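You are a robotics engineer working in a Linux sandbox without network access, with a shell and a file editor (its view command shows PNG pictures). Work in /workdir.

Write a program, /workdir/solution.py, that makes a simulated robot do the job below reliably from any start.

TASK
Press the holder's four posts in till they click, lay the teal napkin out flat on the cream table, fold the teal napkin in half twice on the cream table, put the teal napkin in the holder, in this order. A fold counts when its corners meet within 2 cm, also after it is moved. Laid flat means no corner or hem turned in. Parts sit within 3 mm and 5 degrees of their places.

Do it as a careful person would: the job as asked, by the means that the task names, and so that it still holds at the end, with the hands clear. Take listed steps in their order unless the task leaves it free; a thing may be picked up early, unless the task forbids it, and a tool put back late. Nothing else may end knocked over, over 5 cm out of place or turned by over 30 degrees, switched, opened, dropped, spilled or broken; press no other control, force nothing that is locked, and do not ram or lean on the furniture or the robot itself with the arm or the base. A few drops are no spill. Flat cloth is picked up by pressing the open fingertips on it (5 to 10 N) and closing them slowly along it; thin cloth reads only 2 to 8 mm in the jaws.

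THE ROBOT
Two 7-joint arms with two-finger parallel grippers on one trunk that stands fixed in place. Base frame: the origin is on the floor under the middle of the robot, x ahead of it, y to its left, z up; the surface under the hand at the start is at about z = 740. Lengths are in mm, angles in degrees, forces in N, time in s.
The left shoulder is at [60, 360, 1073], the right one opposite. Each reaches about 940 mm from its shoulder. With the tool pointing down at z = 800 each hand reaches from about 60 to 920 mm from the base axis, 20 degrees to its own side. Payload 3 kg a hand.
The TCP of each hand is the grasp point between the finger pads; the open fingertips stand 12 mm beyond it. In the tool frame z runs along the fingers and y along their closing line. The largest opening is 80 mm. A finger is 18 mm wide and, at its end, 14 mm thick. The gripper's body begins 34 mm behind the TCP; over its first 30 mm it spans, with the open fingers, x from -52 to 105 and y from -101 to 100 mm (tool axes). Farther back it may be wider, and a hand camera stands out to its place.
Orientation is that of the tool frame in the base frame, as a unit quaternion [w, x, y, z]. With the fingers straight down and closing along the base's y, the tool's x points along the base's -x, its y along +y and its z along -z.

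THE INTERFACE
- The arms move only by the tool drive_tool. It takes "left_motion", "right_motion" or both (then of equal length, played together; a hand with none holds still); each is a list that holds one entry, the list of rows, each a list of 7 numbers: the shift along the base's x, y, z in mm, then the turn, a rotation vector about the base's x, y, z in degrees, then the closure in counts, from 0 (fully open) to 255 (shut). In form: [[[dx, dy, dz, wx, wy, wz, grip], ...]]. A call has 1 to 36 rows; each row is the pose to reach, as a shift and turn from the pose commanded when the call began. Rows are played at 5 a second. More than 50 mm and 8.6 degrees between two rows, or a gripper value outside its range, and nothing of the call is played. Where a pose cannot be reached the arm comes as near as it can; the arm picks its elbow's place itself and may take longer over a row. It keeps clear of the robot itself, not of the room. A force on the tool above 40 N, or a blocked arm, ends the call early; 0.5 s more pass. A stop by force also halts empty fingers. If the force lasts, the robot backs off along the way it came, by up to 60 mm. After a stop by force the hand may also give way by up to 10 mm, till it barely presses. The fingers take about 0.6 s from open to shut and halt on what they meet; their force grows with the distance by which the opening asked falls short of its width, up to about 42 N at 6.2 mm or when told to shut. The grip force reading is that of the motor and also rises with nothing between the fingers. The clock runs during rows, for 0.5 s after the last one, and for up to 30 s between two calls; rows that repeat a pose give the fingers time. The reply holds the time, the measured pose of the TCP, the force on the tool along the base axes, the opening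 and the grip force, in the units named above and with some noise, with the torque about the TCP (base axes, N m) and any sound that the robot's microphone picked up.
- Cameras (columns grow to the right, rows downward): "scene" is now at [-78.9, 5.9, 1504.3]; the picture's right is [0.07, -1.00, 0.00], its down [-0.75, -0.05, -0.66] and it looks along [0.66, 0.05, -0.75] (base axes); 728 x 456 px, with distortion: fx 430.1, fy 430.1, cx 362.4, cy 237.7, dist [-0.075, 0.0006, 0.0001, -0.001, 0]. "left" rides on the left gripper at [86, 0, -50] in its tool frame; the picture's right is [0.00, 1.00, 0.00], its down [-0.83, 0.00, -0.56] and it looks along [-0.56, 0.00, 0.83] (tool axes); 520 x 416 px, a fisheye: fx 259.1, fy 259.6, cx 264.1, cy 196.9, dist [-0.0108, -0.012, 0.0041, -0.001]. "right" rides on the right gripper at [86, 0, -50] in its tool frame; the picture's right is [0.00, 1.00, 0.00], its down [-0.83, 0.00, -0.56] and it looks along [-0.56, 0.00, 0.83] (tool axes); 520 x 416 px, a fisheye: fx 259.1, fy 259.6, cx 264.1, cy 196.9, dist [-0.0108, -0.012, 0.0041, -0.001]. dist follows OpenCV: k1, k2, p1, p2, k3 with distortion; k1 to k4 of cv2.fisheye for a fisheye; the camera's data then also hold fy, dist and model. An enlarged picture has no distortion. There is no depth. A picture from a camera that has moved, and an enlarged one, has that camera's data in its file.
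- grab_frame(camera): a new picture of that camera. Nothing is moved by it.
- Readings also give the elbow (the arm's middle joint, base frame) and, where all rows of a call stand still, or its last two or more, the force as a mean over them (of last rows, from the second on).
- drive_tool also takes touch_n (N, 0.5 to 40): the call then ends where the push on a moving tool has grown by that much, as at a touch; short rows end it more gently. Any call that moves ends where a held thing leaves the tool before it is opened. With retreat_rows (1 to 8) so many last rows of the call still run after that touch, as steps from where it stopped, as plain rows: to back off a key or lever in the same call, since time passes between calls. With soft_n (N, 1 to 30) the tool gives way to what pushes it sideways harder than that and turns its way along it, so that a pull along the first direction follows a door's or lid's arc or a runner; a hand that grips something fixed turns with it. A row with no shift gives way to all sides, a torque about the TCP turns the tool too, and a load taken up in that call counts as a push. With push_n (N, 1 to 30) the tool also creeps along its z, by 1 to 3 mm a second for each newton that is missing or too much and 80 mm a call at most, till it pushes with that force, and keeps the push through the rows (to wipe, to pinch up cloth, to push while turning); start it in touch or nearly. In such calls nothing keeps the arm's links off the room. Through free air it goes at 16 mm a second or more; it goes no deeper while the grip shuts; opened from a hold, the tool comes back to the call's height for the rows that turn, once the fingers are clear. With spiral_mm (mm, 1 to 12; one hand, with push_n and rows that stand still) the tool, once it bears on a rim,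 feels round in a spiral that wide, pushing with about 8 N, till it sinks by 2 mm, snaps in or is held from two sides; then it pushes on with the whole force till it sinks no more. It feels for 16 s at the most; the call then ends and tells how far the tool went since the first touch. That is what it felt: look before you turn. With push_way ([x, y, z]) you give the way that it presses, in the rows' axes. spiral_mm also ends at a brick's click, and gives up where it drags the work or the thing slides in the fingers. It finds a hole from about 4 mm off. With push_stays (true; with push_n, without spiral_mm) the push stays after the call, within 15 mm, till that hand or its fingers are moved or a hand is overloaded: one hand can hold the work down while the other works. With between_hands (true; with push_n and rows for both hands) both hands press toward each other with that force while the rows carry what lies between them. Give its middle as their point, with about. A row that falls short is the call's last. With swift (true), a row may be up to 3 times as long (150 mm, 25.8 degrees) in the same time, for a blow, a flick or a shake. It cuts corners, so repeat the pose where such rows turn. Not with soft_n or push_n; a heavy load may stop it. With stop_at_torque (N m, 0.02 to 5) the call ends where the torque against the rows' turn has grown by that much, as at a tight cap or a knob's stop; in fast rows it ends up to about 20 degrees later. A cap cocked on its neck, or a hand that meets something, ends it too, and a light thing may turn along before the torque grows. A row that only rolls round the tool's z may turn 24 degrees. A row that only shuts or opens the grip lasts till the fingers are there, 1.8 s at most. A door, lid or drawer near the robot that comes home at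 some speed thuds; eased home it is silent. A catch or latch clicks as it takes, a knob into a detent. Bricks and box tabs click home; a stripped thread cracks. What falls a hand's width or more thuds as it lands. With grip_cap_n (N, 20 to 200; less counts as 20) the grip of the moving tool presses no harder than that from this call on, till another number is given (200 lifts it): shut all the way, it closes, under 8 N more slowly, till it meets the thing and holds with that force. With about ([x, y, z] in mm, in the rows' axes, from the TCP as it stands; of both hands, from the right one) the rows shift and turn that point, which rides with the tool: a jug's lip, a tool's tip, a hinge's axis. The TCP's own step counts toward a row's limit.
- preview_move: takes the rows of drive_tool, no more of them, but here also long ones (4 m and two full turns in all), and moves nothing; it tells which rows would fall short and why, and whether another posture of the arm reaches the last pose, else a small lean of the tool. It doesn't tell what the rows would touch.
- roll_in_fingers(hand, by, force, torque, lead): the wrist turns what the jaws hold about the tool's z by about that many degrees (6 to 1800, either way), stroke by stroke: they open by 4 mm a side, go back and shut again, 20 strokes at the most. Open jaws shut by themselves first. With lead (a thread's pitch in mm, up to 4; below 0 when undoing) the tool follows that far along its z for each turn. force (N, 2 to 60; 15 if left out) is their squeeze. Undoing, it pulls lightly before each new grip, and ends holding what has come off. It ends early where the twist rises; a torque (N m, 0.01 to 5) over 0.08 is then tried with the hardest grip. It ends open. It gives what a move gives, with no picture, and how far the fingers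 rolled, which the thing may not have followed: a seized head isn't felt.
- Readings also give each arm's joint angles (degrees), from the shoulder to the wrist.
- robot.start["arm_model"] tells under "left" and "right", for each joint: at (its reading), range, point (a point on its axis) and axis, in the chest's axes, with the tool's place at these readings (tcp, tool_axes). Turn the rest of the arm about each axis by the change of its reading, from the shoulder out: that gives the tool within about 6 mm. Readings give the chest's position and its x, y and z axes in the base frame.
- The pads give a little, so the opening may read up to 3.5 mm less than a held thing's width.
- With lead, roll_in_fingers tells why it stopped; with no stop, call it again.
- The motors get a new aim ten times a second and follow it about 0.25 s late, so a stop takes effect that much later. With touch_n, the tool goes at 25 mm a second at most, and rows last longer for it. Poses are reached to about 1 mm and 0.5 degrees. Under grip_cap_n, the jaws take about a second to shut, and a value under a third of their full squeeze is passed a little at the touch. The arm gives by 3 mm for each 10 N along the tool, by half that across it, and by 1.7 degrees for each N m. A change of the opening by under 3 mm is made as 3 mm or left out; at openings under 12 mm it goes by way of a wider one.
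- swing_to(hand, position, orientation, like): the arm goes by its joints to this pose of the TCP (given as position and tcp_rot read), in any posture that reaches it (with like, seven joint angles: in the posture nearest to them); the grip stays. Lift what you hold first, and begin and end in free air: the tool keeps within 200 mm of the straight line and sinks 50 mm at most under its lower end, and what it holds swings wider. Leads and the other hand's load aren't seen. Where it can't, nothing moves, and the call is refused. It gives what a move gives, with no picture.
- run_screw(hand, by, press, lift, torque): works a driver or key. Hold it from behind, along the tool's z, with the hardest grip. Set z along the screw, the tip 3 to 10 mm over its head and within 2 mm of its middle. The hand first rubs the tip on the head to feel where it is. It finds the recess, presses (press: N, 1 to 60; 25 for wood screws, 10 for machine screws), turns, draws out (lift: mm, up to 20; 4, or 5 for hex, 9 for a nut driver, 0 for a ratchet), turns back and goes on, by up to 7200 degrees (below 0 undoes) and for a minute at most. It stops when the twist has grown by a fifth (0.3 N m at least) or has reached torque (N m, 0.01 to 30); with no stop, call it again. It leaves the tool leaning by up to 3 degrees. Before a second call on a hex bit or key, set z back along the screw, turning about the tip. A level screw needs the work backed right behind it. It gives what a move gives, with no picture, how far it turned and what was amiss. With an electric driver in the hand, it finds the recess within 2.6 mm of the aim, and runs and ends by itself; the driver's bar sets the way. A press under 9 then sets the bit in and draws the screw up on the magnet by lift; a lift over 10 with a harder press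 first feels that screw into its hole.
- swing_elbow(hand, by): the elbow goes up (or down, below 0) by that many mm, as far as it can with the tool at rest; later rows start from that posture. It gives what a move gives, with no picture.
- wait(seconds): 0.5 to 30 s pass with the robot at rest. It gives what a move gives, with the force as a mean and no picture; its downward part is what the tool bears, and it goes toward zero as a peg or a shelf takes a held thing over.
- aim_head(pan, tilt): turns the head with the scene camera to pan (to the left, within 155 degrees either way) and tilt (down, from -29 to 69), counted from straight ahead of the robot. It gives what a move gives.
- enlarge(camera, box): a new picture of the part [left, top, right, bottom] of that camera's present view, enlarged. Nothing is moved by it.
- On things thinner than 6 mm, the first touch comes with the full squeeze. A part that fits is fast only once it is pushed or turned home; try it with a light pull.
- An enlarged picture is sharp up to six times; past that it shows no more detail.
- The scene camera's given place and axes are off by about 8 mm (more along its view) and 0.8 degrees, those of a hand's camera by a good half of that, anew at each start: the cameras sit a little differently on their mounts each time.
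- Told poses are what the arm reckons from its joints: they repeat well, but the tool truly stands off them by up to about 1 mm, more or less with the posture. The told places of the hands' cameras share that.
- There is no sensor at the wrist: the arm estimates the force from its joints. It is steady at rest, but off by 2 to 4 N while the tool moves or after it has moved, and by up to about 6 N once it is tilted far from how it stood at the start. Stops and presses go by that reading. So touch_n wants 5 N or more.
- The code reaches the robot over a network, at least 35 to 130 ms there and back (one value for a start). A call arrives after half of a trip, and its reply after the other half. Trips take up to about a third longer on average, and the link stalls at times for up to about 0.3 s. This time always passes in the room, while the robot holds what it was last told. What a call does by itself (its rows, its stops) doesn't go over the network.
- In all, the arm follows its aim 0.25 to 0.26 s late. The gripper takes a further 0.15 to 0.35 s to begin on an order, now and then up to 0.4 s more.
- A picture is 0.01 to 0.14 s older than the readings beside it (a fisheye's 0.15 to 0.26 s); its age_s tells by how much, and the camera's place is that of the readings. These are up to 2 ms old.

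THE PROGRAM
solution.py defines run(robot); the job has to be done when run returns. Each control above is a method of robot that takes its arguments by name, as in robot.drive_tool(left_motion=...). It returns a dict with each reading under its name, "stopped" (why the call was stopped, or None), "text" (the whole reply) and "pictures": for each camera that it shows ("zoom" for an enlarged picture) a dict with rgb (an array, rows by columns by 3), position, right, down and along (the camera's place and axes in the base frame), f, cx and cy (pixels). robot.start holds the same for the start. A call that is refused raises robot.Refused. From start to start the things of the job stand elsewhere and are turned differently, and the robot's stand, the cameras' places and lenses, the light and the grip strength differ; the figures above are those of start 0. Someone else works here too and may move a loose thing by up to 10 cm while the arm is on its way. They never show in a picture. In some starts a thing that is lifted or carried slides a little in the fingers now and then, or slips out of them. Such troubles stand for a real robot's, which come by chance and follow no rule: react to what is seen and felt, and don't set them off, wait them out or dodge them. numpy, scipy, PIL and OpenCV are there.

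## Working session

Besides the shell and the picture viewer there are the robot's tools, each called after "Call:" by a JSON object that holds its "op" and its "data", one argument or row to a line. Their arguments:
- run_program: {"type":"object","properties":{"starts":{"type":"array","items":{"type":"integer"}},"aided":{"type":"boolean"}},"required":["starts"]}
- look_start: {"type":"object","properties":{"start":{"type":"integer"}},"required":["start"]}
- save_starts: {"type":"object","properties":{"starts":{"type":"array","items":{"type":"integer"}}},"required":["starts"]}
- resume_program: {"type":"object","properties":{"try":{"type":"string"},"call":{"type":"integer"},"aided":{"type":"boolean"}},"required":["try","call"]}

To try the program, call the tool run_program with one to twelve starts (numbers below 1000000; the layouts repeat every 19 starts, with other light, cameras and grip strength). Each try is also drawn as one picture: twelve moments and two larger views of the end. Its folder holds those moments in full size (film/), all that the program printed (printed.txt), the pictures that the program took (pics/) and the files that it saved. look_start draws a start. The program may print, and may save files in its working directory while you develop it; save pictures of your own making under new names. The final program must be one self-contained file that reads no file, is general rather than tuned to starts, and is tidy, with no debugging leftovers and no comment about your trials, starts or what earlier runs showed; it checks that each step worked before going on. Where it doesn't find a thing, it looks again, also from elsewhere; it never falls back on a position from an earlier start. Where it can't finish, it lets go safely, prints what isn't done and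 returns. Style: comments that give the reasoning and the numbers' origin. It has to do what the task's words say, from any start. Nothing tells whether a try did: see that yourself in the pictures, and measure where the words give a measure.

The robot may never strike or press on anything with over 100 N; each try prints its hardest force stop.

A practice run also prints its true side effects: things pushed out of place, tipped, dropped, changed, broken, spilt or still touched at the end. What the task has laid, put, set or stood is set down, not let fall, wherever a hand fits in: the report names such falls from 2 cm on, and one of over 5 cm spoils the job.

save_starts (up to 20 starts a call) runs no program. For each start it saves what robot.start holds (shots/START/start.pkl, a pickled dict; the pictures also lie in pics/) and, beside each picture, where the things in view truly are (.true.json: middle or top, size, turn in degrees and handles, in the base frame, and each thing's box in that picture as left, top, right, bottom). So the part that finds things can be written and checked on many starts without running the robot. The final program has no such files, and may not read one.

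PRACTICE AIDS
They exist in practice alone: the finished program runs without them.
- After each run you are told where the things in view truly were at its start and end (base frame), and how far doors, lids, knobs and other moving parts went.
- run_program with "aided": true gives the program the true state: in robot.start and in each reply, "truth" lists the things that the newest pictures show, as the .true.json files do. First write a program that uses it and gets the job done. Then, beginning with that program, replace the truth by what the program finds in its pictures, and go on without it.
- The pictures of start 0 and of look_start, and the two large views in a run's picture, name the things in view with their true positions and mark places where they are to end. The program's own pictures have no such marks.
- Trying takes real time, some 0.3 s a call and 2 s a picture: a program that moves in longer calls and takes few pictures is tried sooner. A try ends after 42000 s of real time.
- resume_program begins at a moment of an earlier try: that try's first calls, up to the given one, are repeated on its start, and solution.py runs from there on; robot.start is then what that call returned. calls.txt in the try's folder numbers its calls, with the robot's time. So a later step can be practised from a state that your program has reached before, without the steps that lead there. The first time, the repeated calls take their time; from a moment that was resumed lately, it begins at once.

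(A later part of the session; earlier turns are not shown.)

```bash
cd /workdir && cat src/z99.py | tail -40; ls runs | tail -5; cat runs/114*/log.txt | cut -c1-260; cat runs/114*/calls.txt | cut -c1-90 | sed -n '214,330p' | awk 'NR%1==0' | cut -c1-70 | paste - - | head -70; cat /tmp/mk.sh /tmp/last.sh
```

```text
    P={h:Pose([x,n.room.lane+SIDE[h]*140,TOUCH_Z+12]) for h in HANDS}; H=n.hands
    n.rig.go({h:p.at_height(900) for h,p in P.items()},opening=0.0); H.descend(P); H.press(5.0,HANDS)
    n.rig.go({h:n.rig.pose(h).moved([by,0,0]) for h in HANDS},speed=30,push_n=5.0,push_way=STRAIGHT_DOWN); H.shift(40*UP,HANDS); n.room.park()
def dog_ear(n):
    rig=n.rig; H=n.hands; rig.look('scene'); C=corners(rig); c=C[1,:2]; i=unit(C[:,:2].mean(0)-c)
    P=lambda s,z: Pose(at(c+s*i,TOUCH_Z+z),-45)
    n.room.travel('left',P(-30,40),opening=0.0); rig.follow({'left':[P(-30,6),P(18,6),P(18,3)]},speed=30); H.press(7.0,['left']); H.shift(40*UP,['left'])
    rig.look('scene'); log('ear',C[1],corners(rig)[1])
def glide(n,way,gap=260,jaws=60.0,turn=0):
    """way: [(x,y,angle)] of the hold"""
    H=n.hands; rig=n.rig
    P=lambda w,z: {h:Pose(at(placed((0,SIDE[h]*gap/2),w),z[h] if isinstance(z,dict) else z),w[2]-SIDE[h]*turn) for h in HANDS}
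    rig.go(P(way[0],900),opening=jaws); H.descend(P(way[0],TOUCH_Z+10)); H.press(5.0,HANDS)
    for a,b in zip(way,way[1:]):
        z={h:rig.pose(h).p[2] for h in HANDS}; W=[P(w,z) for w in np.linspace(a,b,9)[1:]]
        r=rig.follow({h:[w[h] for w in W] for h in HANDS},speed=45,push_n=5.0,push_way=STRAIGHT_DOWN,rest=2)
        rig.look('scene'); log(' glide',b,[rig.force(h) for h in HANDS],[rig.pose(h) for h in HANDS],corners(rig).astype(int).tolist())
    H.shift(40*UP,HANDS); n.room.park()
def gp(n,tag,a=None):
    rig=n.rig; rig.look('scene'); C=corners(rig); a=heading(SLANT+90) if a is None else a
    F=np.array([at(a,0),at(left_of(a),0),UP]); log('  ##'+tag,'max',round(max(dist(a,b) for a in C for b in C)),[(F@(c-at(C[0],740))).round().astype(int).tolist() for c in C],'t',rig.now['time_s'])
def dab(n,hand,place,along,jaws=70.0,force=6.0,tow=None):
    rig=n.rig; H=n.hands; yaw=bearing(hand,place)+wrap(angle_of(along)+90-bearing(hand,place),180); p=Pose(at(place,TOUCH_Z+30),yaw)
    n.room.travel(hand,p,opening=jaws); rig.go({hand:p.at_height(TOUCH_Z+8)},speed=25); H.press(force,[hand])
    if tow is not None: rig.go({hand:rig.pose(hand).moved(at(tow,0))},speed=30,push_n=force,push_way=STRAIGHT_DOWN,rest=2)
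    H.shift(40*UP,[hand])
def frame(o):
    a,da=o.side(SLANT+90); l,dl=o.side(SLANT+180); return a,l,o.box[:2]+da*a+dl*l,2*da,2*dl
def run(robot):
    global LIP,RIM_IN,RIM_TILT
    LIP=10.0; RIM_IN=5.5-18; RIM_TILT=-3
    room=Room(robot); restore(room); room.in_block=[1,2,3]; n=Napkin(room)
    n.fold_first(n.see('b')); o=n.see('a'); gp(n,'f1')
    n.fold_second(o); o=n.see('a'); gp(n,'f2')
    if o.length>220: return
    a,l,c,A,W=frame(o)
    dab(n,'left',c-7*a-55*l,l); gp(n,'dab2'); o=n.see('a'); a,l,c,A,W=frame(o)
    dab(n,'right',c-(A-55)*a-(W-7)*l,a); gp(n,'dab1'); o=n.see('a'); a,l,c,A,W=frame(o)
    dab(n,'left',c-3*a-55*l,l,tow=35*a); gp(n,'tow2'); o=n.see('a'); a,l,c,A,W=frame(o)
    dab(n,'right',c-(A-55)*a-(W-3)*l,a,tow=-35*l); gp(n,'tow1'); o=n.see('a')
110_start11
111_start11
112_start11
113_start11
114_start11
SEE b #0 [665.  76.   0.] 379 363 fill 0.936 cell [0.74, 0.93, 0.95] area 129 C 3 | open 0.97 top 755 hems 369 370 364 352 diag 525 504 z [742 752 741 741] t 350
  shift left [-4.5  3. ] 0.97
  end left [-2.6  4.3] [(1, 3, 4)]
  shift right [-1.5  0. ] 0.97
  end right [-0.7  0.2] [(2, 2, 2)]
  pinch <[476.4 233.8 752.9] yaw 0 lean [-6. -0.]> <[478.3 -76.3 752. ] yaw 0 lean [0. 0.]> off [ 1.3  0.2 -0.1] [2.  0.1 0. ] F [7.2 5.3] w [2.0, 1.8] t 365.9
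  @held 267 [2.0, 1.8] [[366, 58, -30], [-2, 15, -19], [-2, -268, -29], [358, -306, -30]]
      stop: stopped in row 8 (right hand): the force on the tool changed by as much as was asked; the commanded pose now l {'left': <[ 664.4  353.7 1154.8] yaw -60 lean [-0.1  0.1]>, 'right': <[ 411.7  208.  1154.6] yaw -47 lean [-11.7  21. ]>}
  taut 266 290 [-4.2  1.4] [-3.3  0.5]
  @hang 290 [2.0, 1.8] [[15, 37, -341], [2, 13, -20], [-14, -291, -25], [20, -301, -351]]
  lying left (array([-6.8, 26.5]), [(0, -3, 2)])
  lying right (array([-22.8,  24.3]), [(3, 4, 1)])
  lying left (array([-0.3,  1. ]), [(0, -2, 2)])
  lying right (array([-3.5,  0.5]), [(3, 7, 0)])
  @down 267 [2.0, 1.8] [[-22, 51, -14], [-2, 15, -14], [-2, -281, -14], [-10, -321, -14]]
SEE a #13 [670. 102.  27.] 378 180 fill 0.942 cell [0.0, 0.85, 0.93] area 64 C 4 | open 0.51 top 755 hems 22 366 8 375 diag 371 371 z [741 752 742 741] t 400
  ##f1 max 375 [[0, 0, 1], [-6, -18, 12], [-371, 4, 2], [-375, 10, 1]] t 400.4
  shift left [-3.  3.] 0.96
  shift right [-6.  3.] 0.87
  middle [[np.float64(-7.0), np.float64(5.0)], [np.float64(-6.5), np.float64(3.5)]] -10.5 [-1.3  4. ] [[188, 2], [183, -17], [-183, -11], [-187, -5]]
  pinch <[617.8 191.2 752.5] yaw -63 lean [-1.4  2.7]> <[698.7  35.5 753.6] yaw 117 lean [-5.5 10.7]> off [1.5 0.2 0. ] [ 2.1  0.1 -0.1] F [5.7 8.3] w [1.8, 3.0] t 432.6
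  @held 176 [1.8, 3.0] [[169, 1, -29], [164, -16, -18], [-162, -16, -28], [-166, -12, -29]]
  left behind left 0.0
  @hang 176 [1.8, 3.0] [[4, -13, -186], [25, -28, -179], [-6, -17, -181], [-4, -9, -184]]
  @down 176 [1.8, 3.0] [[-164, -30, -19], [-162, -42, -19], [-168, -22, -18], [-171, -15, -19]]
SEE a #22 [602.  21. -62.] 197 187 fill 0.902 cell [0.0, 0.0, 0.82] area 33 C 4 | open 0.26 top 768 hems 11 22 7 18 diag 11 29 z [741 741 742 741] t 456
  ##f2 max 29 [[0, 0, 1], [2, -11, 1], [-3, 10, 2], [-5, 17, 1]] t 456.0
  ##dab2 max 29 [[0, 0, 1], [2, -11, 1], [-4, 11, 2], [-5, 17, 1]] t 465.8
SEE a #23 [601.  24. -58.] 198 194 fill 0.872 cell [0.0, 0.0, 0.75] area 33 C 4 | open 0.27 top 763 hems 11 23 6 18 diag 11 29 z [741 741 742 741] t 470
  ##dab1 max 28 [[0, 0, 1], [2, -11, 1], [-4, 11, 2], [-6, 16, 1]] t 478.4
SEE a #24 [602.  24. -58.] 198 194 fill 0.871 cell [0.0, 0.0, 0.76] area 33 C 4 | open 0.27 top 762 hems 11 23 6 17 diag 11 28 z [741 741 742 741] t 483
  ##tow2 max 32 [[0, 0, 1], [0, -12, 1], [9, 19, 2], [1, 19, 1]] t 493.5
SEE a #25 [615.  38. -67.] 201 197 fill 0.879 cell [0.0, 0.0, 0.86] area 35 C 4 | open 0.28 top 760 hems 12 32 8 19 diag 21 31 z [741 741 742 741] t 498
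  ##tow1 max 29 [[0, 0, 1], [-1, -9, 1], [7, 19, 2], [0, 20, 1]] t 508.9
SEE a #26 [628.  10. -66.] 203 197 fill 0.872 cell [0.0, 0.0, 0.87] area 35 C 4 | open 0.27 top 760 hems 9 29 8 20 diag 20 29 z [741 741 742 741] t 513
214 349.7 s grab_frame	215 349.8 s enlarge
216 350.0 s preview_move	217 352.9 s drive_tool
218 353.0 s grab_frame	219 353.1 s grab_frame
220 355.1 s drive_tool	221 358.7 s drive_tool
222 360.2 s drive_tool	223 361.8 s drive_tool
224 364.8 s drive_tool	225 365.9 s drive_tool
226 365.9 s grab_frame	227 366.0 s grab_frame
228 370.1 s drive_tool	229 372.4 s drive_tool
230 373.1 s drive_tool	231 373.1 s grab_frame
232 373.2 s grab_frame	233 379.2 s drive_tool
234 379.2 s grab_frame	235 379.4 s grab_frame
236 381.5 s drive_tool	237 381.5 s grab_frame
238 381.7 s grab_frame	239 383.8 s drive_tool
240 385.3 s drive_tool	241 386.9 s drive_tool
242 388.4 s drive_tool	243 388.5 s grab_frame
244 388.5 s grab_frame	245 391.5 s drive_tool
246 392.8 s drive_tool	247 394.4 s drive_tool
248 397.2 s swing_to	249 400.4 s swing_to
250 400.5 s grab_frame	251 400.6 s enlarge
252 400.7 s grab_frame	253 400.8 s preview_move
254 406.5 s drive_tool	255 406.5 s grab_frame
256 406.6 s grab_frame	257 407.8 s drive_tool
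258 411.4 s drive_tool	259 412.9 s drive_tool
260 414.4 s drive_tool	261 431.4 s drive_tool
262 432.6 s drive_tool	263 432.6 s grab_frame
264 432.6 s grab_frame	265 432.7 s grab_frame
266 438.6 s drive_tool	267 438.7 s grab_frame
268 438.7 s grab_frame	269 444.1 s drive_tool
270 444.1 s grab_frame	271 444.2 s grab_frame
272 447.7 s drive_tool	273 449.1 s drive_tool
274 450.6 s drive_tool	275 452.9 s swing_to
276 456.0 s swing_to	277 456.0 s grab_frame
278 456.1 s enlarge	279 456.2 s grab_frame
280 460.2 s drive_tool	281 461.9 s drive_tool
282 463.5 s drive_tool	283 465.1 s drive_tool
284 465.8 s drive_tool	285 465.8 s grab_frame
286 467.4 s drive_tool	287 469.9 s swing_to
288 470.0 s grab_frame	289 470.1 s enlarge
290 474.1 s drive_tool	291 475.8 s drive_tool
292 477.4 s drive_tool	293 478.4 s drive_tool
294 478.4 s grab_frame	295 480.0 s drive_tool
296 482.8 s swing_to	297 482.8 s grab_frame
298 483.0 s enlarge	299 487.0 s drive_tool
300 488.7 s drive_tool	301 490.2 s drive_tool
302 492.6 s drive_tool	303 493.5 s drive_tool
304 493.5 s grab_frame	305 495.1 s drive_tool
306 497.6 s swing_to	307 497.6 s grab_frame
308 497.7 s enlarge	309 502.3 s drive_tool
310 504.1 s drive_tool	311 505.6 s drive_tool
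312 508.0 s drive_tool	313 508.9 s drive_tool
314 508.9 s grab_frame	315 510.5 s drive_tool
316 513.4 s swing_to	317 513.5 s grab_frame
318 513.6 s enlarge	
#!/bin/bash
# usage: mk.sh STATE_RUN helper.py <<< body
cd /workdir; { cat src/$2; cat; } > src/z99.py; python3 src/build.py z99.py state=$1
#!/bin/bash
cd /workdir; date; r=$(ls runs | tail -1); src/lg.sh runs/$r ${3:-1,50} 200; tail -5 runs/$r/printed.txt; [ -n "$1" ] && python3 /tmp/sq2.py ${2:-6 0.95} $r:$1
```

```bash
cd /workdir && grep -h "#fold_first\|#fold_second\|#loaded" runs/10[2]*/log.txt runs/11[23]*/log.txt | cut -c1-150
```

```text
  #fold_first max 373 [[0, 0, 0], [-372, 15, 4], [-371, 1, 3], [-1, -8, 8]]
  #fold_first max 371 [[358, 7, 1], [0, 0, 0], [-10, 1, 6], [360, -24, 2]]
  #fold_first max 386 [[-13, -21, 7], [0, 0, 0], [369, 31, 0], [347, 48, 1]]
  #fold_first max 371 [[10, 8, 2], [0, 0, 0], [355, -19, 0], [369, -32, 1]]
  #fold_second max 40 [[25, 21, 5], [22, 22, 1], [9, 38, 1], [0, 0, 0]]
  #fold_first max 380 [[9, -9, 1], [0, 0, 0], [374, -7, 1], [379, -21, 3]]
  #fold_second max 161 [[0, 0, 0], [-86, -129, 0], [2, -159, 0], [2, 2, 0]]
  #fold_first max 373 [[0, 0, 0], [-371, 37, 0], [-370, 24, 1], [-16, -15, 1]]
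  #fold_first max 379 [[-7, -4, 1], [-378, -11, 5], [-377, 4, 4], [0, 0, 0]]
  #fold_second max 30 [[0, 0, 0], [-22, -20, 6], [-24, -7, 4], [-23, -11, 0]]
  #loaded max 24 [[0, 0, 0], [-19, -13, 8], [-20, -5, 2], [-19, -12, 0]]
  #fold_first max 374 [[-374, -4, 5], [0, 0, 0], [-3, -7, 1], [-373, -14, 10]]
  #fold_second max 21 [[5, 6, 6], [0, 0, 0], [18, 9, 0], [6, -5, 10]]
  #loaded max 18 [[5, 1, 7], [0, 0, 0], [4, 0, 0], [14, -4, 11]]
  #fold_first max 371 [[371, -6, 2], [14, 6, 5], [0, 0, 0], [371, 6, 0]]
  #fold_second max 23 [[0, 0, 0], [-14, -17, 4], [-16, -15, 3], [-12, 3, 1]]
  #loaded max 22 [[0, 0, 0], [3, -12, 5], [6, -8, 2], [2, 10, 1]]
  #loaded max 24 [[0, 0, 0], [4, -12, 5], [7, -8, 2], [1, 11, 1]]
  #loaded max 22 [[0, 0, 0], [4, -12, 5], [7, -8, 2], [2, 10, 1]]
  #fold_first max 375 [[0, 0, 0], [0, -26, 1], [371, -23, 1], [375, -11, 4]]
```

```bash
cd /workdir && grep -l "border ok\|BORDER WRONG" runs/*/log.txt | tr '\n' ' '; echo; grep -l "centring" bak/*/* src/*.py 2>/dev/null | tr '\n' ' '; ls bak; ls *.md notes* 2>/dev/null
```

```text
runs/042_start9/log.txt runs/043_start10/log.txt runs/043_start4/log.txt runs/043_start6/log.txt runs/043_start7/log.txt runs/052_start0/log.txt runs/052_start10/log.txt runs/052_start11/log.txt runs/052_start17/log.txt runs/052_start6/log.txt 
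bak/c10/zdev.py bak/c12/zdev.py bak/c14/zdev.py bak/c5/g_napkin.py bak/c5/zdev.py bak/c6/g_napkin.py bak/c6/zdev.py bak/c7/g_napkin.py bak/c7/zdev.py bak/c8/g_napkin.py bak/c8/zdev.py bak/c9/g_napkin.py bak/c9/zdev.py src/zdev.py c10
c11
c12
c13
c14
c14d
c5
c6
c7
c8
c9
```

```bash
cd /workdir && for r in 042_start9 043_start10 043_start4 043_start6 043_start7 052_start0 052_start10 052_start11 052_start17 052_start6; do echo "== $r"; grep -h -A14 "border ok\|BORDER WRONG" runs/$r/log.txt | grep "border\|BORDER\|SEE\|@\|#" | head -6 | cut -c1-210; done; grep -n "def fold" -A48 bak/c9/g_napkin.py | sed -n 1,90p | cut -c1-190
```

```text
== 042_start9
  centring ([np.float64(-0.6), np.float64(0.6)], 'border ok')
SEE s1 [577.  69.  40.] 379 187 fill 0.917 area 65 C 4 | open 0.5 top 761 hems 40 354 21 373 diag 388 340 z [741 741 747 749] t 838
  border -0.08 -0.25
  centring ([np.float64(-12.1), np.float64(-11.0)], 'border ok')
SEE s2 [598. 161.   2.] 206 176 fill 0.906 area 33 C 4 | open 0.26 top 769 hems 43 41 27 12 diag 17 39 z [742 743 741 741] t 876
SEE redo [598. 161.   3.] 206 176 fill 0.905 area 33 C 4 | open 0.26 top 769 hems 43 41 27 12 diag 17 39 z [742 743 741 741] t 876
== 043_start10
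  centring ([np.float64(11.4), np.float64(1.8)], 'border ok') (('left', 'right'),)
SEE s1 [578.  65.  40.] 372 189 fill 0.9 area 63 C 3 | open 0.5 top 755 hems 32 375 29 358 diag 386 347 z [747 741 741 745] t 869
  centring ([np.float64(15.4), np.float64(4.6)], 'border ok') (('right',), ('left',))
SEE s2 [598. 157.  -3.] 210 198 fill 0.853 area 36 C 3 | open 0.28 top 760 hems 47 15 29 73 diag 60 40 z [747 741 741 741] t 972
SEE s2h [588. 160.  89.] 212 202 fill 0.829 area 36 C 3 | open 0.28 top 759 hems 48 18 29 63 diag 61 19 z [746 742 741 741] t 1008
== 043_start4
  centring ([np.float64(-1.7), np.float64(-0.5)], 'border ok') (('left', 'right'),)
SEE s1 [584.  68.  39.] 370 198 fill 0.886 area 65 C 3 | open 0.49 top 767 hems 23 373 7 374 diag 381 367 z [741 741 748 747] t 607
SEE s1b [580.  69.  39.] 371 201 fill 0.914 area 68 C 1 | open 0.51 top 768 hems 33 373 15 376 diag 382 368 z [742 741 748 744] t 644
  border -0.14 -0.37
  centring ([np.float64(-6.1), np.float64(-7.9)], 'border ok') (('left', 'right'),)
SEE s2 [593. 156.   3.] 200 190 fill 0.927 area 35 C 2 | open 0.27 top 768 hems 19 5 21 9 diag 15 26 z [745 742 741 740] t 681
== 043_start6
  centring ([np.float64(0.5), np.float64(1.0)], 'border ok') (('left', 'right'),)
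SEE s1 [567. 118.  40.] 371 188 fill 0.922 area 64 C 4 | open 0.5 top 765 hems 19 373 10 373 diag 383 363 z [749 743 741 741] t 676
SEE s1b [577. 113.  39.] 368 187 fill 0.927 area 64 C 4 | open 0.5 top 762 hems 9 371 6 375 diag 378 368 z [745 744 745 741] t 709
  border -0.06 -0.15
  centring ([np.float64(2.1), np.float64(0.5)], 'border ok') (('right',), ('left',))
== 043_start7
  centring ([np.float64(-2.5), np.float64(-17.0)], 'BORDER WRONG') (('left', 'right'),)
SEE s1 [579. 163.  42.] 377 187 fill 0.934 area 66 C 4 | open 0.52 top 757 hems 40 355 17 374 diag 363 367 z [741 742 748 742] t 869
SEE s1b [578. 167.  40.] 369 196 fill 0.958 area 69 C 2 | open 0.54 top 754 hems 47 353 28 371 diag 368 359 z [741 742 746 745] t 908
  centring ([np.float64(-6.0), np.float64(-3.5)], 'border ok') (('right',), ('left',))
SEE s2 [593. 166.  -1.] 214 202 fill 0.887 area 38 C 2 | open 0.29 top 760 hems 48 14 33 39 diag 43 46 z [741 744 741 742] t 960
== 052_start0
  centring ([-1.5, -3.6], 'border ok')
SEE fold_first [591. 110.  40.] 376 186 fill 0.897 cell 0.0 area 63 C 3 | open 0.49 top 765 hems 373 13 376 18 diag 385 364 z [741 745 741 741] t 924
SEE again [597. 120.  40.] 367 202 fill 0.96 cell 0.0 area 71 C 2 | open 0.54 top 757 hems 370 35 376 34 diag 378 371 z [744 743 741 741] t 964
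  centring ([1.3, 2.8], 'border ok')
SEE fold_first [585. 105.  42.] 368 189 fill 0.912 cell 0.0 area 64 C 4 | open 0.5 top 771 hems 377 27 371 40 diag 384 367 z [741 741 741 742] t 1354
SEE again [597. 102.  39.] 372 186 fill 0.922 cell 0.0 area 64 C 4 | open 0.5 top 768 hems 378 42 369 5 diag 365 382 z [741 741 741 743] t 1389
== 052_start10
  centring ([-0.6, -3.0], 'border ok')
SEE fold_first [580.  67.  39.] 384 193 fill 0.88 cell 0.0 area 65 C 2 | open 0.51 top 762 hems 370 32 361 38 diag 397 333 z [741 755 741 741] t 2431
SEE again [574.  54.  42.] 380 200 fill 0.921 cell 0.0 area 70 C 1 | open 0.53 top 763 hems 368 32 362 36 diag 393 338 z [741 754 741 741] t 2477
  centring ([-4.0, -3.5], 'border ok')
SEE fold_first [581.  60.  41.] 377 189 fill 0.905 cell 0.0 area 65 C 3 | open 0.5 top 764 hems 364 20 379 26 diag 381 362 z [749 751 741 741] t 3918
SEE again [570.  58.  39.] 387 198 fill 0.878 cell 0.0 area 67 C 2 | open 0.51 top 760 hems 364 32 377 40 diag 394 347 z [743 751 741 741] t 3959
== 052_start11
  centring ([-0.6, 2.0], 'border ok')
SEE fold_first [648.  52.  39.] 383 186 fill 0.926 cell 0.0 area 66 C 3 | open 0.51 top 766 hems 25 372 30 374 diag 395 351 z [741 741 744 745] t 1284
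SEE again [647.  52.  39.] 383 186 fill 0.926 cell 0.0 area 66 C 3 | open 0.51 top 766 hems 25 372 30 374 diag 395 351 z [741 741 744 745] t 1284
SEE again [647.  52.  39.] 383 186 fill 0.927 cell 0.0 area 66 C 3 | open 0.51 top 766 hems 25 372 30 374 diag 395 351 z [741 741 744 745] t 1284
  centring ([-11.8, 0.0], 'border ok')
SEE fold_second [582. 157.  -1.] 225 207 fill 0.795 cell 0.0 area 37 C 3 | open 0.28 top 764 hems 19 85 69 7 diag 70 17 z [741 741 741 741] t 1325
== 052_start17
  centring ([8.6, 5.3], 'BORDER WRONG')
SEE fold_first [650.  61.  36.] 369 202 fill 0.937 cell 0.0 area 70 C 1 | open 0.54 top 755 hems 373 32 369 36 diag 378 366 z [741 744 741 741] t 881
SEE again [650.  61.  36.] 369 202 fill 0.939 cell 0.0 area 70 C 1 | open 0.54 top 755 hems 373 32 369 36 diag 378 366 z [741 744 741 741] t 881
SEE again [650.  60.  36.] 369 202 fill 0.938 cell 0.0 area 70 C 1 | open 0.54 top 755 hems 373 32 369 36 diag 378 366 z [741 744 741 741] t 881
  centring ([-1.3, 1.0], 'border ok')
SEE fold_first [645.  60.  41.] 370 187 fill 0.926 cell 0.0 area 64 C 3 | open 0.51 top 767 hems 378 11 368 24 diag 388 358 z [741 741 741 741] t 1666
== 052_start6
  centring ([-2.7, -7.4], 'border ok')
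SEE fold_first [585. 119.  39.] 379 188 fill 0.904 cell 0.0 area 64 C 4 | open 0.5 top 765 hems 371 12 377 10 diag 383 365 z [742 742 741 741] t 1665
SEE again [575. 106.  39.] 376 193 fill 0.931 cell 0.0 area 67 C 3 | open 0.51 top 756 hems 371 20 376 31 diag 388 360 z [743 742 741 741] t 1705
  centring ([5.3, -0.5], 'border ok')
SEE fold_second [562. 142.   7.] 260 181 fill 0.746 cell 0.0 area 35 C 1 | open 0.28 top 773 hems 9 125 26 144 diag 133 136 z [741 741 741 741] t 1751
SEE s0 [562. 141.   7.] 259 181 fill 0.747 cell 0.0 area 35 C 1 | open 0.28 top 773 hems 9 125 26 144 diag 133 136 z [741 741 741 741] t 1751
233:    def fold(self, outline, across, insets, jaws, middle, angle):
234-        """Halves the napkin: both hands pinch the crease and lift it, so the halves hang together, and lay it down.
235-
236-        `across` is about the direction square to the crease. The folded cloth comes to lie round `middle`,
237-        with the crease toward `angle`. False if nothing was moved.
238-        """
239-        hands = self.hands
240-        ahead = outline.side(across)[0]
241-        along, reach = outline.side(across + 90)
242-
243-        def route(hold):
244-            return sum(self.lay_way(hold, middle + 73 * heading(angle), angle, NAPKIN / 2 - 5, FOLD_HANG), [])
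245-
246-        for inset in insets:
247-            pinches = {hand: Pinch(outline.box[:2] + SIDE[hand] * (reach - inset[hand]) * along, angle_of(along), jaws, push=9)
248-                       for hand in HANDS}
249-            poses = hands.plan(pinches, route)
250-            if poses and (inset is insets[-1] or not any(pose.tilt for pose in poses.values())):
251-                break
252-        sights = poses and self.sight(outline, pinches, poses)
253-        if not sights:
254-            log("  no fold", poses)  # DEV
255-            return False
256-        # The napkin's middle runs along one edge of its middle line: the edge toward the bordered hem.
257-        offset = LINE / 2 * outline.bordered_way(ahead)
258-        for hand, (view, shift) in sights.items():
259-            place = pinches[hand].place + shift
260-            line = find_line(view, self.room.cream[hand], place - SIDE[hand] * 10 * along, ahead)
261-            place = place + offset + (0 if line is None else (line - place) @ ahead * ahead)
262-            poses[hand] = poses[hand].moved(at(place - pinches[hand].place, 0))
263-        self.rim = 6.0 if offset @ heading(Hold(poses).angle) > 0 else 0.0
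264-        log("  centring", centring(self.rig, poses, ahead, offset))  # DEV
265-        hands.pinch(poses)
266-        self.lay_folded(route, jaws, angle, 110)
267-        return True
268-
269-    def lay_folded(self, route, jaws, angle, speed):
270-        """Lifts the pinched crease and lays the cloth down along a route."""
271-        hands = self.hands
272-        if all(map(hands.holds, HANDS)):
273-            way = route(Hold(hands.poses()))
274-            hands.carry(way[:5], 120, rest=4)
275-            for h in HANDS: keep(self.room, "hang", self.rig.look(h), h)  # DEV
276-            log("  hang", [self.rig.width(h) for h in HANDS], told(self.rig))  # DEV
277-            hands.carry(way[5:], speed)
278-        # The trailing fingers stand still as the jaws open, so the crease falls forward.
279-        hands.let_go(dict.fromkeys(HANDS, jaws / 2 * heading(angle)))
280-
281:    def fold_first(self, outline):
282-        """Lays the strip aslant: the hands can't stand behind each other as close as the second fold needs."""
283-        insets = [{"left": 18, "right": right} for right in (18, 32, 46, 60)]
284-        return self.fold(outline, 0, insets, 60.0, np.array([max(575, self.near + 215), self.room.lane - 20]), -50)
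285-
286:    def fold_second(self, outline):
287-        """Wider jaws, for the lower layer's ridge rises less than the upper one's."""
288-        inset = dict.fromkeys(HANDS, outline.width / 2 - 78)
289-        return self.fold(outline, outline.box[2], [inset], 72.0, np.array([575.0, 165.0]), 0)
290-
291-    def strip_misfit(self, outline):
292-        """About how far the corners are from meeting: each half sticks out by half of it."""
293-        return max(abs(outline.length - 367), 2 * abs(outline.width - 187), 400 * (0.955 - outline.fill))
294-
295-    def square_misfit(self, outline):
296-        return max(2 * abs(outline.length - 190), 2 * abs(outline.width - 183), 400 * (0.955 - outline.fill))
297-
298-    def lay_strip_again(self, outline):
299-        self.lay_again(outline, np.array([max(575, self.near + 215), self.room.lane - 20]), -50, 160)
300-
301-    def lay_square_again(self, outline):
302-        self.lay_again(outline, np.array([575.0, 165.0]), 0, 75)
303-
304-    # -- into the holder --
305-
306-    def fetch_holder(self):
307-        """Slides the holder to where both hands reach it, to the right of the folded napkin."""
308-        room = self.room
309-        room.slide_holder(np.array([np.clip(room.holder[0], self.near + 150, 590), -140.0, 90 * round(room.holder[2] / 90)]))
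310-
311-    def take_crease(self, outline, facing, spacing, route, angle, speed):
312-        """Takes the folded napkin up by its crease, which stands up aslant, and lays it down along a route."""
313-        hands = self.hands
314-        out, reach = outline.side(facing)
315-        for jaws, depth, sweep, push in ((34.0, 9, 5, 0), (44.0, 7, 22, PINCH_PUSH)):
316-            log("  crease", jaws, depth, sweep, push, "rim", self.rim)  # DEV
317-            inward = (depth - self.rim) * -out
318-            pinches = {hand: Pinch(outline.box[:2] + reach * out + inward + SIDE[hand] * spacing * left_of(out),
319-                                   angle_of(out) + 90, jaws, -sweep * out, push=push) for hand in HANDS}
320-            poses = hands.plan(pinches, route)
321-            sights = poses and self.sight(outline, pinches, poses)
322-            if not sights:
```

```bash
cd /workdir && cat > src/z48.py <<'E'
def gp(n,tag,a=None):
    rig=n.rig; rig.look('scene'); C=corners(rig); a=heading(SLANT+90) if a is None else a
    F=np.array([at(a,0),at(left_of(a),0),UP]); log('  ##'+tag,'max',round(max(dist(a,b) for a in C for b in C)),[(F@(c-at(C[0],740))).round().astype(int).tolist() for c in C],'t',rig.now['time_s'])
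def rel(n,tag,pic=False):
    rig=n.rig; v=rig.look('scene'); C=corners(rig); H=n.hands
    hold=Hold(H.poses()); F=np.array([at(heading(hold.angle),0),at(heading(hold.angle+90),0),UP])
    log('  @'+tag,'max',round(max(dist(a,b) for a in C for b in C)),[rig.width(h) for h in H.pinches],[(F@(c-rig.pose('left').p)).round().astype(int).tolist() for c in C])
    if pic:
        P=[p.p for p in H.poses().values()]+list(C)
        keep(n.room,'p',rig.enlarge(v,[p+[a,b,0] for p in P for a in (-60,60) for b in (-60,60)]))
def to_hang(n,o):
    class Stop(Exception): pass
    H=n.hands; carry=H.carry
    def c(way,speed,rest=1):
        carry(way,speed,rest); raise Stop
    H.carry=c
    try: n.fold_second(o)
    except Stop: return True
    finally: H.carry=carry
def lay(n,tag,marks,origin,angle,speed=90,pic=False):
    """marks: (s, v, z, lean)"""
    H=n.hands; hold=Hold(H.poses()); a=heading(angle); W=[]
    for s,v,z,lean in marks:
        P=hold.poses(origin+s*a+v*left_of(a),TOUCH_Z+z,angle)
        if not P: return log('no pose',tag,s,z)
        if lean: P={h:Pose(p.p,p.yaw,p.lean+(lean-p.lean@a)*a) for h,p in P.items()}
        W.append(P)
    up=hold.poses(hold.middle,TOUCH_Z+205,hold.angle)
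    if not n.rig.can_follow([up]+W): return log('preview no',tag)
    H.carry([up,W[0]],150,rest=6); rel(n,'   hang',pic); H.carry(W[1:],speed,rest=3); rel(n,tag,pic)
E
/tmp/mk.sh 088_start11 z48.py <<'E'
def run(robot):
    global LIP,RIM_IN,RIM_TILT
    LIP=10.0; RIM_IN=5.5-18; RIM_TILT=-3
    room=Room(robot); restore(room); room.in_block=[1,2,3]; n=Napkin(room)
    n.fold_first(n.see('b')); o=n.see('a'); gp(n,'f1')
    if not to_hang(n,o): return
    O=np.array([700.,room.lane]); E=np.array([n.near,room.lane]); end=[(-55,0,32,0),(-22,0,9,0),(0,0,8,0)]
    for k in range(2):
        lay(n,'A',[(-245,0,200,0),(-245,0,170,0),(-140,0,110,0)]+end,O,0,pic=k==0)
        lay(n,'E',[(-45,0,200,0),(-45,0,15,0),(0,0,12,0),(215,0,8,0)],E,0,pic=k==0)
        lay(n,'B',[(-245,0,200,-35),(-245,0,170,-35),(-140,0,110,-25)]+end,O,0,pic=k==0)
        lay(n,'F',[(-45,0,200,0),(-45,0,100,0),(100,0,50,0),(193,0,9,0),(215,0,8,0)],E,0)
        lay(n,'C',[(-265,0,200,0),(-265,0,180,0),(-130,0,150,0),(-70,0,100,0),(15,0,32,0),(48,0,9,0),(70,0,8,0)],O,0)
        lay(n,'D',[(-s,v,z,l) for s,v,z,l in [(-245,0,200,0),(-245,0,170,0),(-140,0,110,0)]+end],O-[220,0],0)
E
```

```text
2605 lines
```

Call:
{"op": "resume_program", "data": {
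  "try": "088_start11",
  "call": 213,
  "aided": true
}}

```text
start 11: the program ran to its end; ended at 557 s after 119 calls; force stops 1, the hardest at 46 N; side effects: nh napkin is still touched; picture: runs/115_start11/film.png
truly, at the start (base frame, mm): napkin holder middle [669.0, -214.0, 749.0], turned -94.0 degrees; beech post middle [608.0, 372.0, 778.0], turned -101.0 degrees; beech post middle [657.0, 362.0, 778.0], turned -101.0 degrees; beech post middle [706.0, 352.0, 778.0], turned -101.0 degrees; beech post middle [755.0, 342.0, 778.0], turned -101.0 degrees; teal napkin middle [649.0, 181.0, 763.0], its own corners [[565.0, 176.0, 741.0], [666.0, 65.0, 741.0], [644.0, 150.0, 794.0], [603.0, 307.0, 741.0]], 20% lying open; cream table top [770.0, 20.0, 740.0], turned -90.0 degrees; holder top [669.0, -214.0, 758.0], turned -94.0 degrees; drilled block middle [682.0, 357.0, 749.0], turned -101.0 degrees
truly, at the end (base frame, mm): napkin holder middle [658.0, -333.0, 749.0], turned -92.0 degrees; beech post middle [657.0, 363.0, 778.0], turned -101.0 degrees; beech post middle [706.0, 354.0, 778.0], turned -99.0 degrees; teal napkin middle [553.0, 79.0, 744.0], its own corners [[640.0, 186.0, 741.0], [645.0, 154.0, 746.0], [623.0, 172.0, 741.0], [623.0, 178.0, 741.0]], 26% lying open; cream table top [770.0, 20.0, 740.0], turned -90.0 degrees; holder top [658.0, -333.0, 758.0], turned -92.0 degrees; drilled block middle [682.0, 358.0, 749.0], turned -101.0 degrees
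```

```bash
/tmp/last.sh p "3 0.8" 12,70
```

```text
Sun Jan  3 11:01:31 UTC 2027
 lying left (([-0. , 0.1]), [(0, -1, 1)])
 lying right (([-3.5, 0.5]), [(3, 6, 0)])
 @down 265 [2, 2] [[-22, 53, -14], [-2, 16, -14], [-2, -280, -14], [-12, -318, -14]]
SEE a #13 [672. 102. 27.] 380 179 fill 0.947 cell [0, 0.84, 0.93] area 64 C 4 | open 0.51 top 758 hems 22 366 9 375 diag 370 372 z [741 752 742 741] t 399
 ##f1 max 375 [[0, 0, 1], [-5, -18, 12], [-370, 8, 2], [-375, 15, 1]] t 399
 shift left [-4.5 3. ] 0.96
 shift right [-4.5 4.5] 0.89
 middle [[(-8.5), (4.5)], [(-7), (3.5)]] -10 [-2.7 4.7] [[188, 3], [185, -16], [-181, -12], [-186, -5]]
 pinch <[620.5 191. 752.5] yaw -63 lean [-1.3 2.7]> <[699. 34.1 753.6] yaw 117 lean [-5.4 10.7]> off [ 1.3 0.1 -0.3] [ 2.1 0.2 -0.1] F [9. 6.3] w [1.5, 3] t 425.7
 @held 175 [1.5, 3] [[168, 2, -29], [165, -15, -18], [-157, -13, -27], [-165, -9, -29]]
 left behind left 0
 @ hang max 34 [1.5, 2.8] [[-4, -15, -186], [19, -27, -180], [-12, -19, -179], [-9, -9, -184]]
 @A max 27 [1.5, 2.8] [[-165, -27, -20], [-162, -39, -20], [-173, -21, -20], [-172, -14, -20]]
 @ hang max 32 [1.5, 2.8] [[-15, -12, -182], [8, -25, -181], [-20, -18, -179], [-19, -8, -183]]
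 stop: row 17 (right hand): the force on the tool passed its limit at 46 N (the readings are from after th {'left': <[452.9 173.9 762.5] yaw -90 lean [0.3 4. ]>, 'right': <[440.6 -0.4 759.1] yaw 90 le
 short {'left': <[452.9 173.9 762.5] yaw -90 lean [0.3 4. ]>, 'right': <[440.6 -0.4 759.1] yaw 90 lean [-2.6 10.7]>} []
 @E max 22 [1.8, 1.8] [[-169, -1, -20], [-172, -20, -20], [-175, -22, -19], [-170, -13, -19]]
 @ hang max 41 [1.8, 1.8] [[-24, 1, -183], [-2, -28, -186], [-33, -13, -174], [-30, -1, -173]]
 @B max 29 [1.5, 1.8] [[-172, 2, -19], [-172, -27, -20], [-172, -18, -17], [-170, -4, -18]]
 @ hang max 34 [1.5, 1.8] [[-10, 7, -186], [9, -21, -184], [-19, -12, -181], [-16, 0, -181]]
 @F max 29 [1.5, 1.8] [[-171, 3, -19], [-172, -26, -20], [-172, -14, -18], [-170, -4, -18]]
 @ hang max 34 [1.5, 1.8] [[-4, 8, -186], [12, -22, -184], [-14, -10, -181], [-11, 1, -181]]
 @C max 29 [1.5, 1.8] [[-170, 3, -19], [-169, -26, -20], [-170, -17, -17], [-168, -4, -18]]
 @ hang max 36 [1.5, 1.8] [[-11, 10, -186], [7, -21, -185], [-23, -10, -181], [-20, 2, -181]]
 @D max 39 [1.5, 1.8] [[162, 13, -19], [165, -19, -13], [132, 1, -19], [143, 7, -19]]
 @ hang max 33 [1.5, 1.8] [[0, 12, -185], [15, -17, -186], [-7, -5, -181], [-5, 4, -181]]
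 @A max 30 [1.5, 1.8] [[-171, 6, -19], [-172, -24, -19], [-172, -16, -17], [-170, -7, -18]]
 @ hang max 33 [1.5, 1.8] [[-7, 7, -186], [9, -22, -186], [-16, -9, -180], [-14, -1, -180]]
 @E max 32 [1.5, 1.8] [[-170, 7, -20], [-175, -25, -20], [-172, -12, -19], [-169, -4, -19]]
 @ hang max 43 [1.8, 1.8] [[-17, 11, -183], [2, -24, -189], [-29, -5, -175], [-26, 3, -173]]
 @B max 32 [1.5, 1.8] [[-171, 5, -19], [-173, -27, -19], [-172, -15, -17], [-171, -4, -18]]
 @ hang max 34 [1.5, 1.8] [[-4, 9, -186], [12, -21, -186], [-15, -8, -181], [-14, 2, -181]]
 @F max 30 [1.5, 1.8] [[-172, 4, -19], [-173, -26, -19], [-171, -14, -17], [-171, -4, -18]]
 @ hang max 34 [1.5, 1.8] [[2, 9, -186], [14, -21, -186], [-15, -8, -180], [-11, 2, -181]]
 @C max 30 [1.5, 1.8] [[-169, 5, -19], [-170, -25, -19], [-170, -16, -17], [-169, -4, -18]]
 @ hang max 33 [1.5, 1.8] [[-8, 9, -185], [2, -19, -186], [-23, -8, -179], [-21, 3, -180]]
 @D max 33 [1.5, 1.8] [[160, 13, -20], [165, -19, -15], [143, -1, -20], [143, 5, -20]]
```

View /workdir/v/a.png

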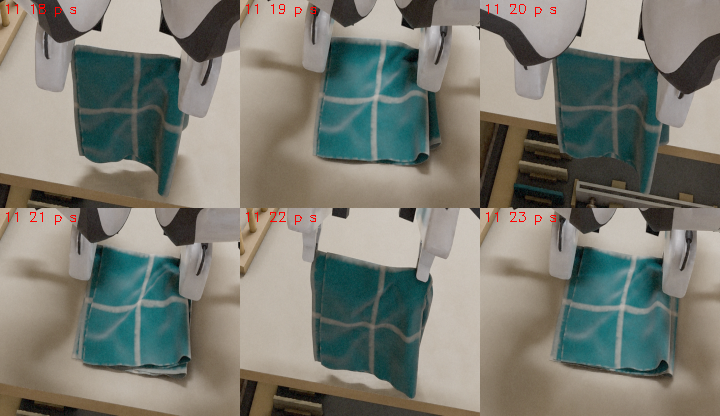

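```bash
cd /workdir && for r in runs/102_*; do echo "== $r $(grep -m1 '^lane' $r/log.txt)"; awk '/^lane/{f=1} f&&/^ move/{printf "%s%s ", $2, $3} f&&/^SEE s0 /{printf "[%s] ", $(NF)} /^ blunt/{printf "{%s} ", $0} /^FLAT/{printf "FLAT\n"} /misfit/{printf "%s; ", $0}' $r/log.txt | sed 's/array//g; s/ blunt //g' | cut -c1-600; echo; done; cat src/z4[5-6].py | head -5 >/dev/null; ls -t runs/111_start11; grep -n "def run" -A22 runs/111_start11/*.py 2>/dev/null | tail -30
```

```text
== runs/102_start38 lane 148 near 375 between -132 420
[344] tips1 [395] tips-1 [450] hem-1 [494] tips1 [546] {[([434, 288])] creased 0} tips-1 [622] {[([762, 336])] creased 3} flip1 [701] {[] creased 0} hem-1 [788] FLAT
 misfit 26; [875] tip-1 [916] tips-1 [965] hem1 [1009] {[([785, -28])] creased 1} tips-1 [1111] {[([760,   1])] creased 1} tips1 [1191] {[] creased 1} tips-1 [1254] {[([756, -13])] creased 1} tips1 [1313] {[] creased 1} hem-1 [1354] {[([807, -13])] creased 2} tips-1 [1442] {[([775, -17])] creased 5} tips1 

== runs/102_start39 

== runs/102_start40 lane 124 near 223 between -156 406
[378] tip-1 [428] tips1 [480] tips-1 [523] tips1 [580] {[] creased 0} hem-1 [640] {[] creased 1} hem-1 [717] {[] creased 2} hem1 [790] {[([792, 291])] creased 3} flip1 [889] {[] creased 0} hem-1 [990] FLAT
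 misfit 24; [1098] tips1 [1150] tips-1 [1193] {[] creased 0} hem1 [1269] {[] creased 1} hem1 [1339] {[] creased 2} hem1 [1405] {[] creased 3} flip-1 [1470] {[] creased 0} hem1 

== runs/102_start41 lane 125 near 275 between -145 350
[325] tip-1 [362] tips1 [419] hem-1 [465] {[([430, -49]), ([772, 289])] creased 4} tips1 [565] {[([469, -13])] creased 7} tips-1 [638] {[([834, 285])] creased 10} tips-1 [747] {[([725,  -9])] creased 0} tips1 [830] {[] creased 0} tips-1 [884] {[([775, -16])] creased 3} flip1 [961] {[([505, -25])] creased 3} tips-1 [1060] {[([491,  14])] creased 3} flip-1 [1138] hem1 [1181] {[([793, -50])] creased 1} hem-1 [1283] {[([784, -45])] creased 5} flip1 [1364] {[([497, -38])] creased 3} tips-1 [1470] 

== runs/102_start43 lane 74 near 275 between -195 299
[360] tip-1 [402] tips1 [454] tips-1 [514] hem-1 [559] tips1 [604] tips-1 [652] tips1 [699] tips-1 [750] {[] creased 0} hem1 [812] FLAT
 misfit 37; [894] tips-1 [943] tips1 [1011] tips-1 [1065] hem-1 [1117] hem1 [1171] {[([818, -95]), ([473, 221])] creased 1} tips-1 [1258] {[([756, -81])] creased 1} tips1 [1335] {[([ 489, -138])] creased 1} tips-1 [1434] {[([769, -96])] creased 1} tips1 

== runs/102_start45 lane 193 near 223 between -87 465
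[303] tips-1 [356] tips-1 [415] tips1 [462] {[] creased 0} tips-1 [523] {[] creased 0} tips1 [587] {[([442,  16])] creased 3} tips-1 [688] {[] creased 3} flip-1 [749] {[([434, 386])] creased 0} tips1 [849] {[] creased 0} hem-1 [920] FLAT
 misfit 18;  misfit 20; [1074] tips1 [1126] tip-1 [1179] tips-1 [1236] tips1 [1285] {[] creased 0} hem-1 [1355] {[([777,   8])] creased 4} tips-1 [1440] {[([757,   1])] creased 7} tips1 

== runs/102_start46 lane 80 near 327 between -200 329
[463] tip-1 [505] tips1 [554] tips-1 [602] {[] creased 0} hem1 [676] FLAT
 misfit 13;  misfit 126; [816] tips-1 [851] tips-1 [906] tips1 [960] {[([529, 301])] creased 3} flip-1 [1042] hem1 [1089] FLAT
 misfit 29; [1174] tips1 [1228] hem-1 [1278] {[([775, -85]), ([427, 262]), ([773, 267])] creased 4} tips-1 [1377] {[([763, -93]), ([765, 254])] creased 7} flip1 [1471] 

== runs/102_start49 lane 78 near 427 between -202 317
[925] tip-1 [967] tips-1 [1016] tips1 [1064] {[] creased 0} hem-1 [1126] FLAT
 misfit 11;  misfit 8; 

== runs/102_start51 lane 73 near 427 between -186 298
[513] tip-1 [575] tips1 [631] tips-1 [692] tips-1 [742] tips1 [792] hem-1 [840] {[([789, -84])] creased 4} flip1 [933] {[([855, -90]), ([859, 253])] creased 0} tips-1 [1040] {[] creased 0} hem1 [1104] FLAT
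 misfit 19;  misfit 13; 

== runs/102_start53 

== runs/102_start54 lane 100 near 223 between -180 326
[389] tip-1 [431] tip-1 [478] tips1 [536] tips-1 [584] tips1 [630] {[] creased 0} tips-1 [698] {[] creased 0} tips1 [762] {[] creased 0} hem-1 [822] FLAT
 misfit 14;  misfit 18; 

== runs/102_start56 lane 96 near 427 between -184 350
[636] tip-1 [686] tips-1 [741] hem1 [788] FLAT
 misfit 22; [872] tip-1 [915] tips1 [979] tips-1 [1026] tips1 [1087] {[] creased 0} hem-1 [1149] {[([777, -75])] creased 4} flip1 [1218] {[([835, -94])] creased 0} hem-1 [1324] {[([442, 278])] creased 1} hem1 [1410] {[] creased 2} hem-1 [1485] 

film
seen.pkl
log.txt
pics
state.pkl
printed.txt
solution.py
calls.txt
film.png
2496-def nap(rig):
2497-    t=rig.now.get('truth') or []; t=t['things'] if isinstance(t,dict) else t
2498-    return next((x for x in t if x['name']=='teal napkin'),None)
--
2608:def run(robot):
2609-    room=Room(robot); restore(room); room.in_block=[1,2,3]; n=Napkin(room)
2610-    dog_ear(n); tow(n,550,-62)
2611-    o=n.see('b'); up(n,o,facing=0); H=336
2612-    n.hands.carry(rows_at(n,[(-170,H+30)]),200,rest=8)
2613-    n.hands.carry(rows_at(n,[(-170,H+8),(-120,H-50),(100,70),(170,40),(130,25)]),150); n.hands.let_go()
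2614-    o=n.see('a')
2615-    for k in range(2):
2616-        for j in range(2):
2617-            x,y=o.box[:2]
2618-            glide(n,[(x,y,-42),(615,room.lane,48)])
2619-            o=n.see('a' if j else 'b')
2620-        x,y=o.box[:2]; x=o.points[:,0].min()+130
2621-        glide(n,[(x,y,0),(425+40,y,0),(425+175,y,0)])
2622-        o=n.see('a')
2623-
2624-
2625-_run=run
2626:def run(robot):
2627-    global CAP; CAP=1e9
2628-    try: _run(robot)
2629-    except SystemError: log('CAP')
2630-    finally: pickle.dump(SAVED,open('seen.pkl','wb'))
2631-
2632-
2633-STATE=b'gASVjQMAAAAAAAB9lCiMBW1vdW50lH2UKIwFc2NlbmWUjBZudW1weS5fY29yZS5tdWx0aWFycmF5lIwMX3JlY29uc3RydWN0lJOUjAVudW1weZSMB25kYXJyYXmUk5RLAIWUQwFilIeUUpQoSwFLBoWUaAeMBWR0eXBllJOUjAJmOJSJiIeUUpQoSwOMATyUTk5OSv////9K/////0sAdJRiiUMw+PoGverhuj/0xIoz0vrkP6wEUve/W9G/yiaBxWb3D0DVz1a6+O8SwE3DDbbNrjBAlHSUYowEbGVmdJRoBmgJSwCFlGgLh5RSlChLAUsGhZRoE4lDMGNrFB2JsME/pDqkcwjzx7/FYMifsp6xP1lKSu9KoxVAqJOAjH+REECv75ts17vGv5R0lGKMBXJpZ2h0lGgGaAlLAIWUaAuHlFKUKEsBSwaFlGgTiUMwzFYQJpXAtb/DEceahAW8P095D+LBiMQ/ymXt99GpBEAt/2WluNARwEwSonCQCRZAlHSUYnWMBWNyZWFtlH2UKIwFc2NlbmWUaAZoCUsAhZRoC4eUUpQoSwFLA4WUaBCMAmY0lImIh5RSlChLA2gUTk5OSv////9K/////0sAdJRiiUMM94qVPZTWxD2euqBAlHSUYowEbGVmdJRoBmgJSwCFlGgLh5RSlChLAUsDhZRoL4lDDAEb3z0X6Pc9en6cQJR0lGKMBXJpZ2h0lGgGaAlLAIWUaAuHlFKUKEsBSwOFlGgviUMMP26tPYvOtT3wSpxAlHSUYnWMBXRhYmxllGgGaAlLAIWUaAuHlFKUKEsBSwOFlGgTiUMYAAAAAAAgiEAAAAAAAAAyQAAAAAAAAPC/lHSUYowGaG9sZGVylGgGaAlLAIWUaAuHlFKUKEsBSwOFlGgTiUMYl0Q+HLeEhEAw7fibz9B0wEiGugHoIv+/lHSUYowFYmxvY2uUaAZoCUsAhZRoC4eUUpQoSwFLA4WUaBOJQxiFs4Ct8lSFQHRqlsMmUHZAiBXXHlf8J8CUdJRijARob21llGgGaAlLAIWUaAuHlFKUKEsBSwOFlGgTiUMYp47CCuDohEDF8+vHBNhqwFJ+0Ydw+RPAlHSUYowEbGFuZZRoBIwGc2NhbGFylJOUaBCMAmY4lImIh5RSlChLA2gUTk5OSv////9K/////0sAdJRiQwiUt2p9K51VQJSGlFKUjAZzZWF0ZWSUj5QoSwGQdS4='
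```

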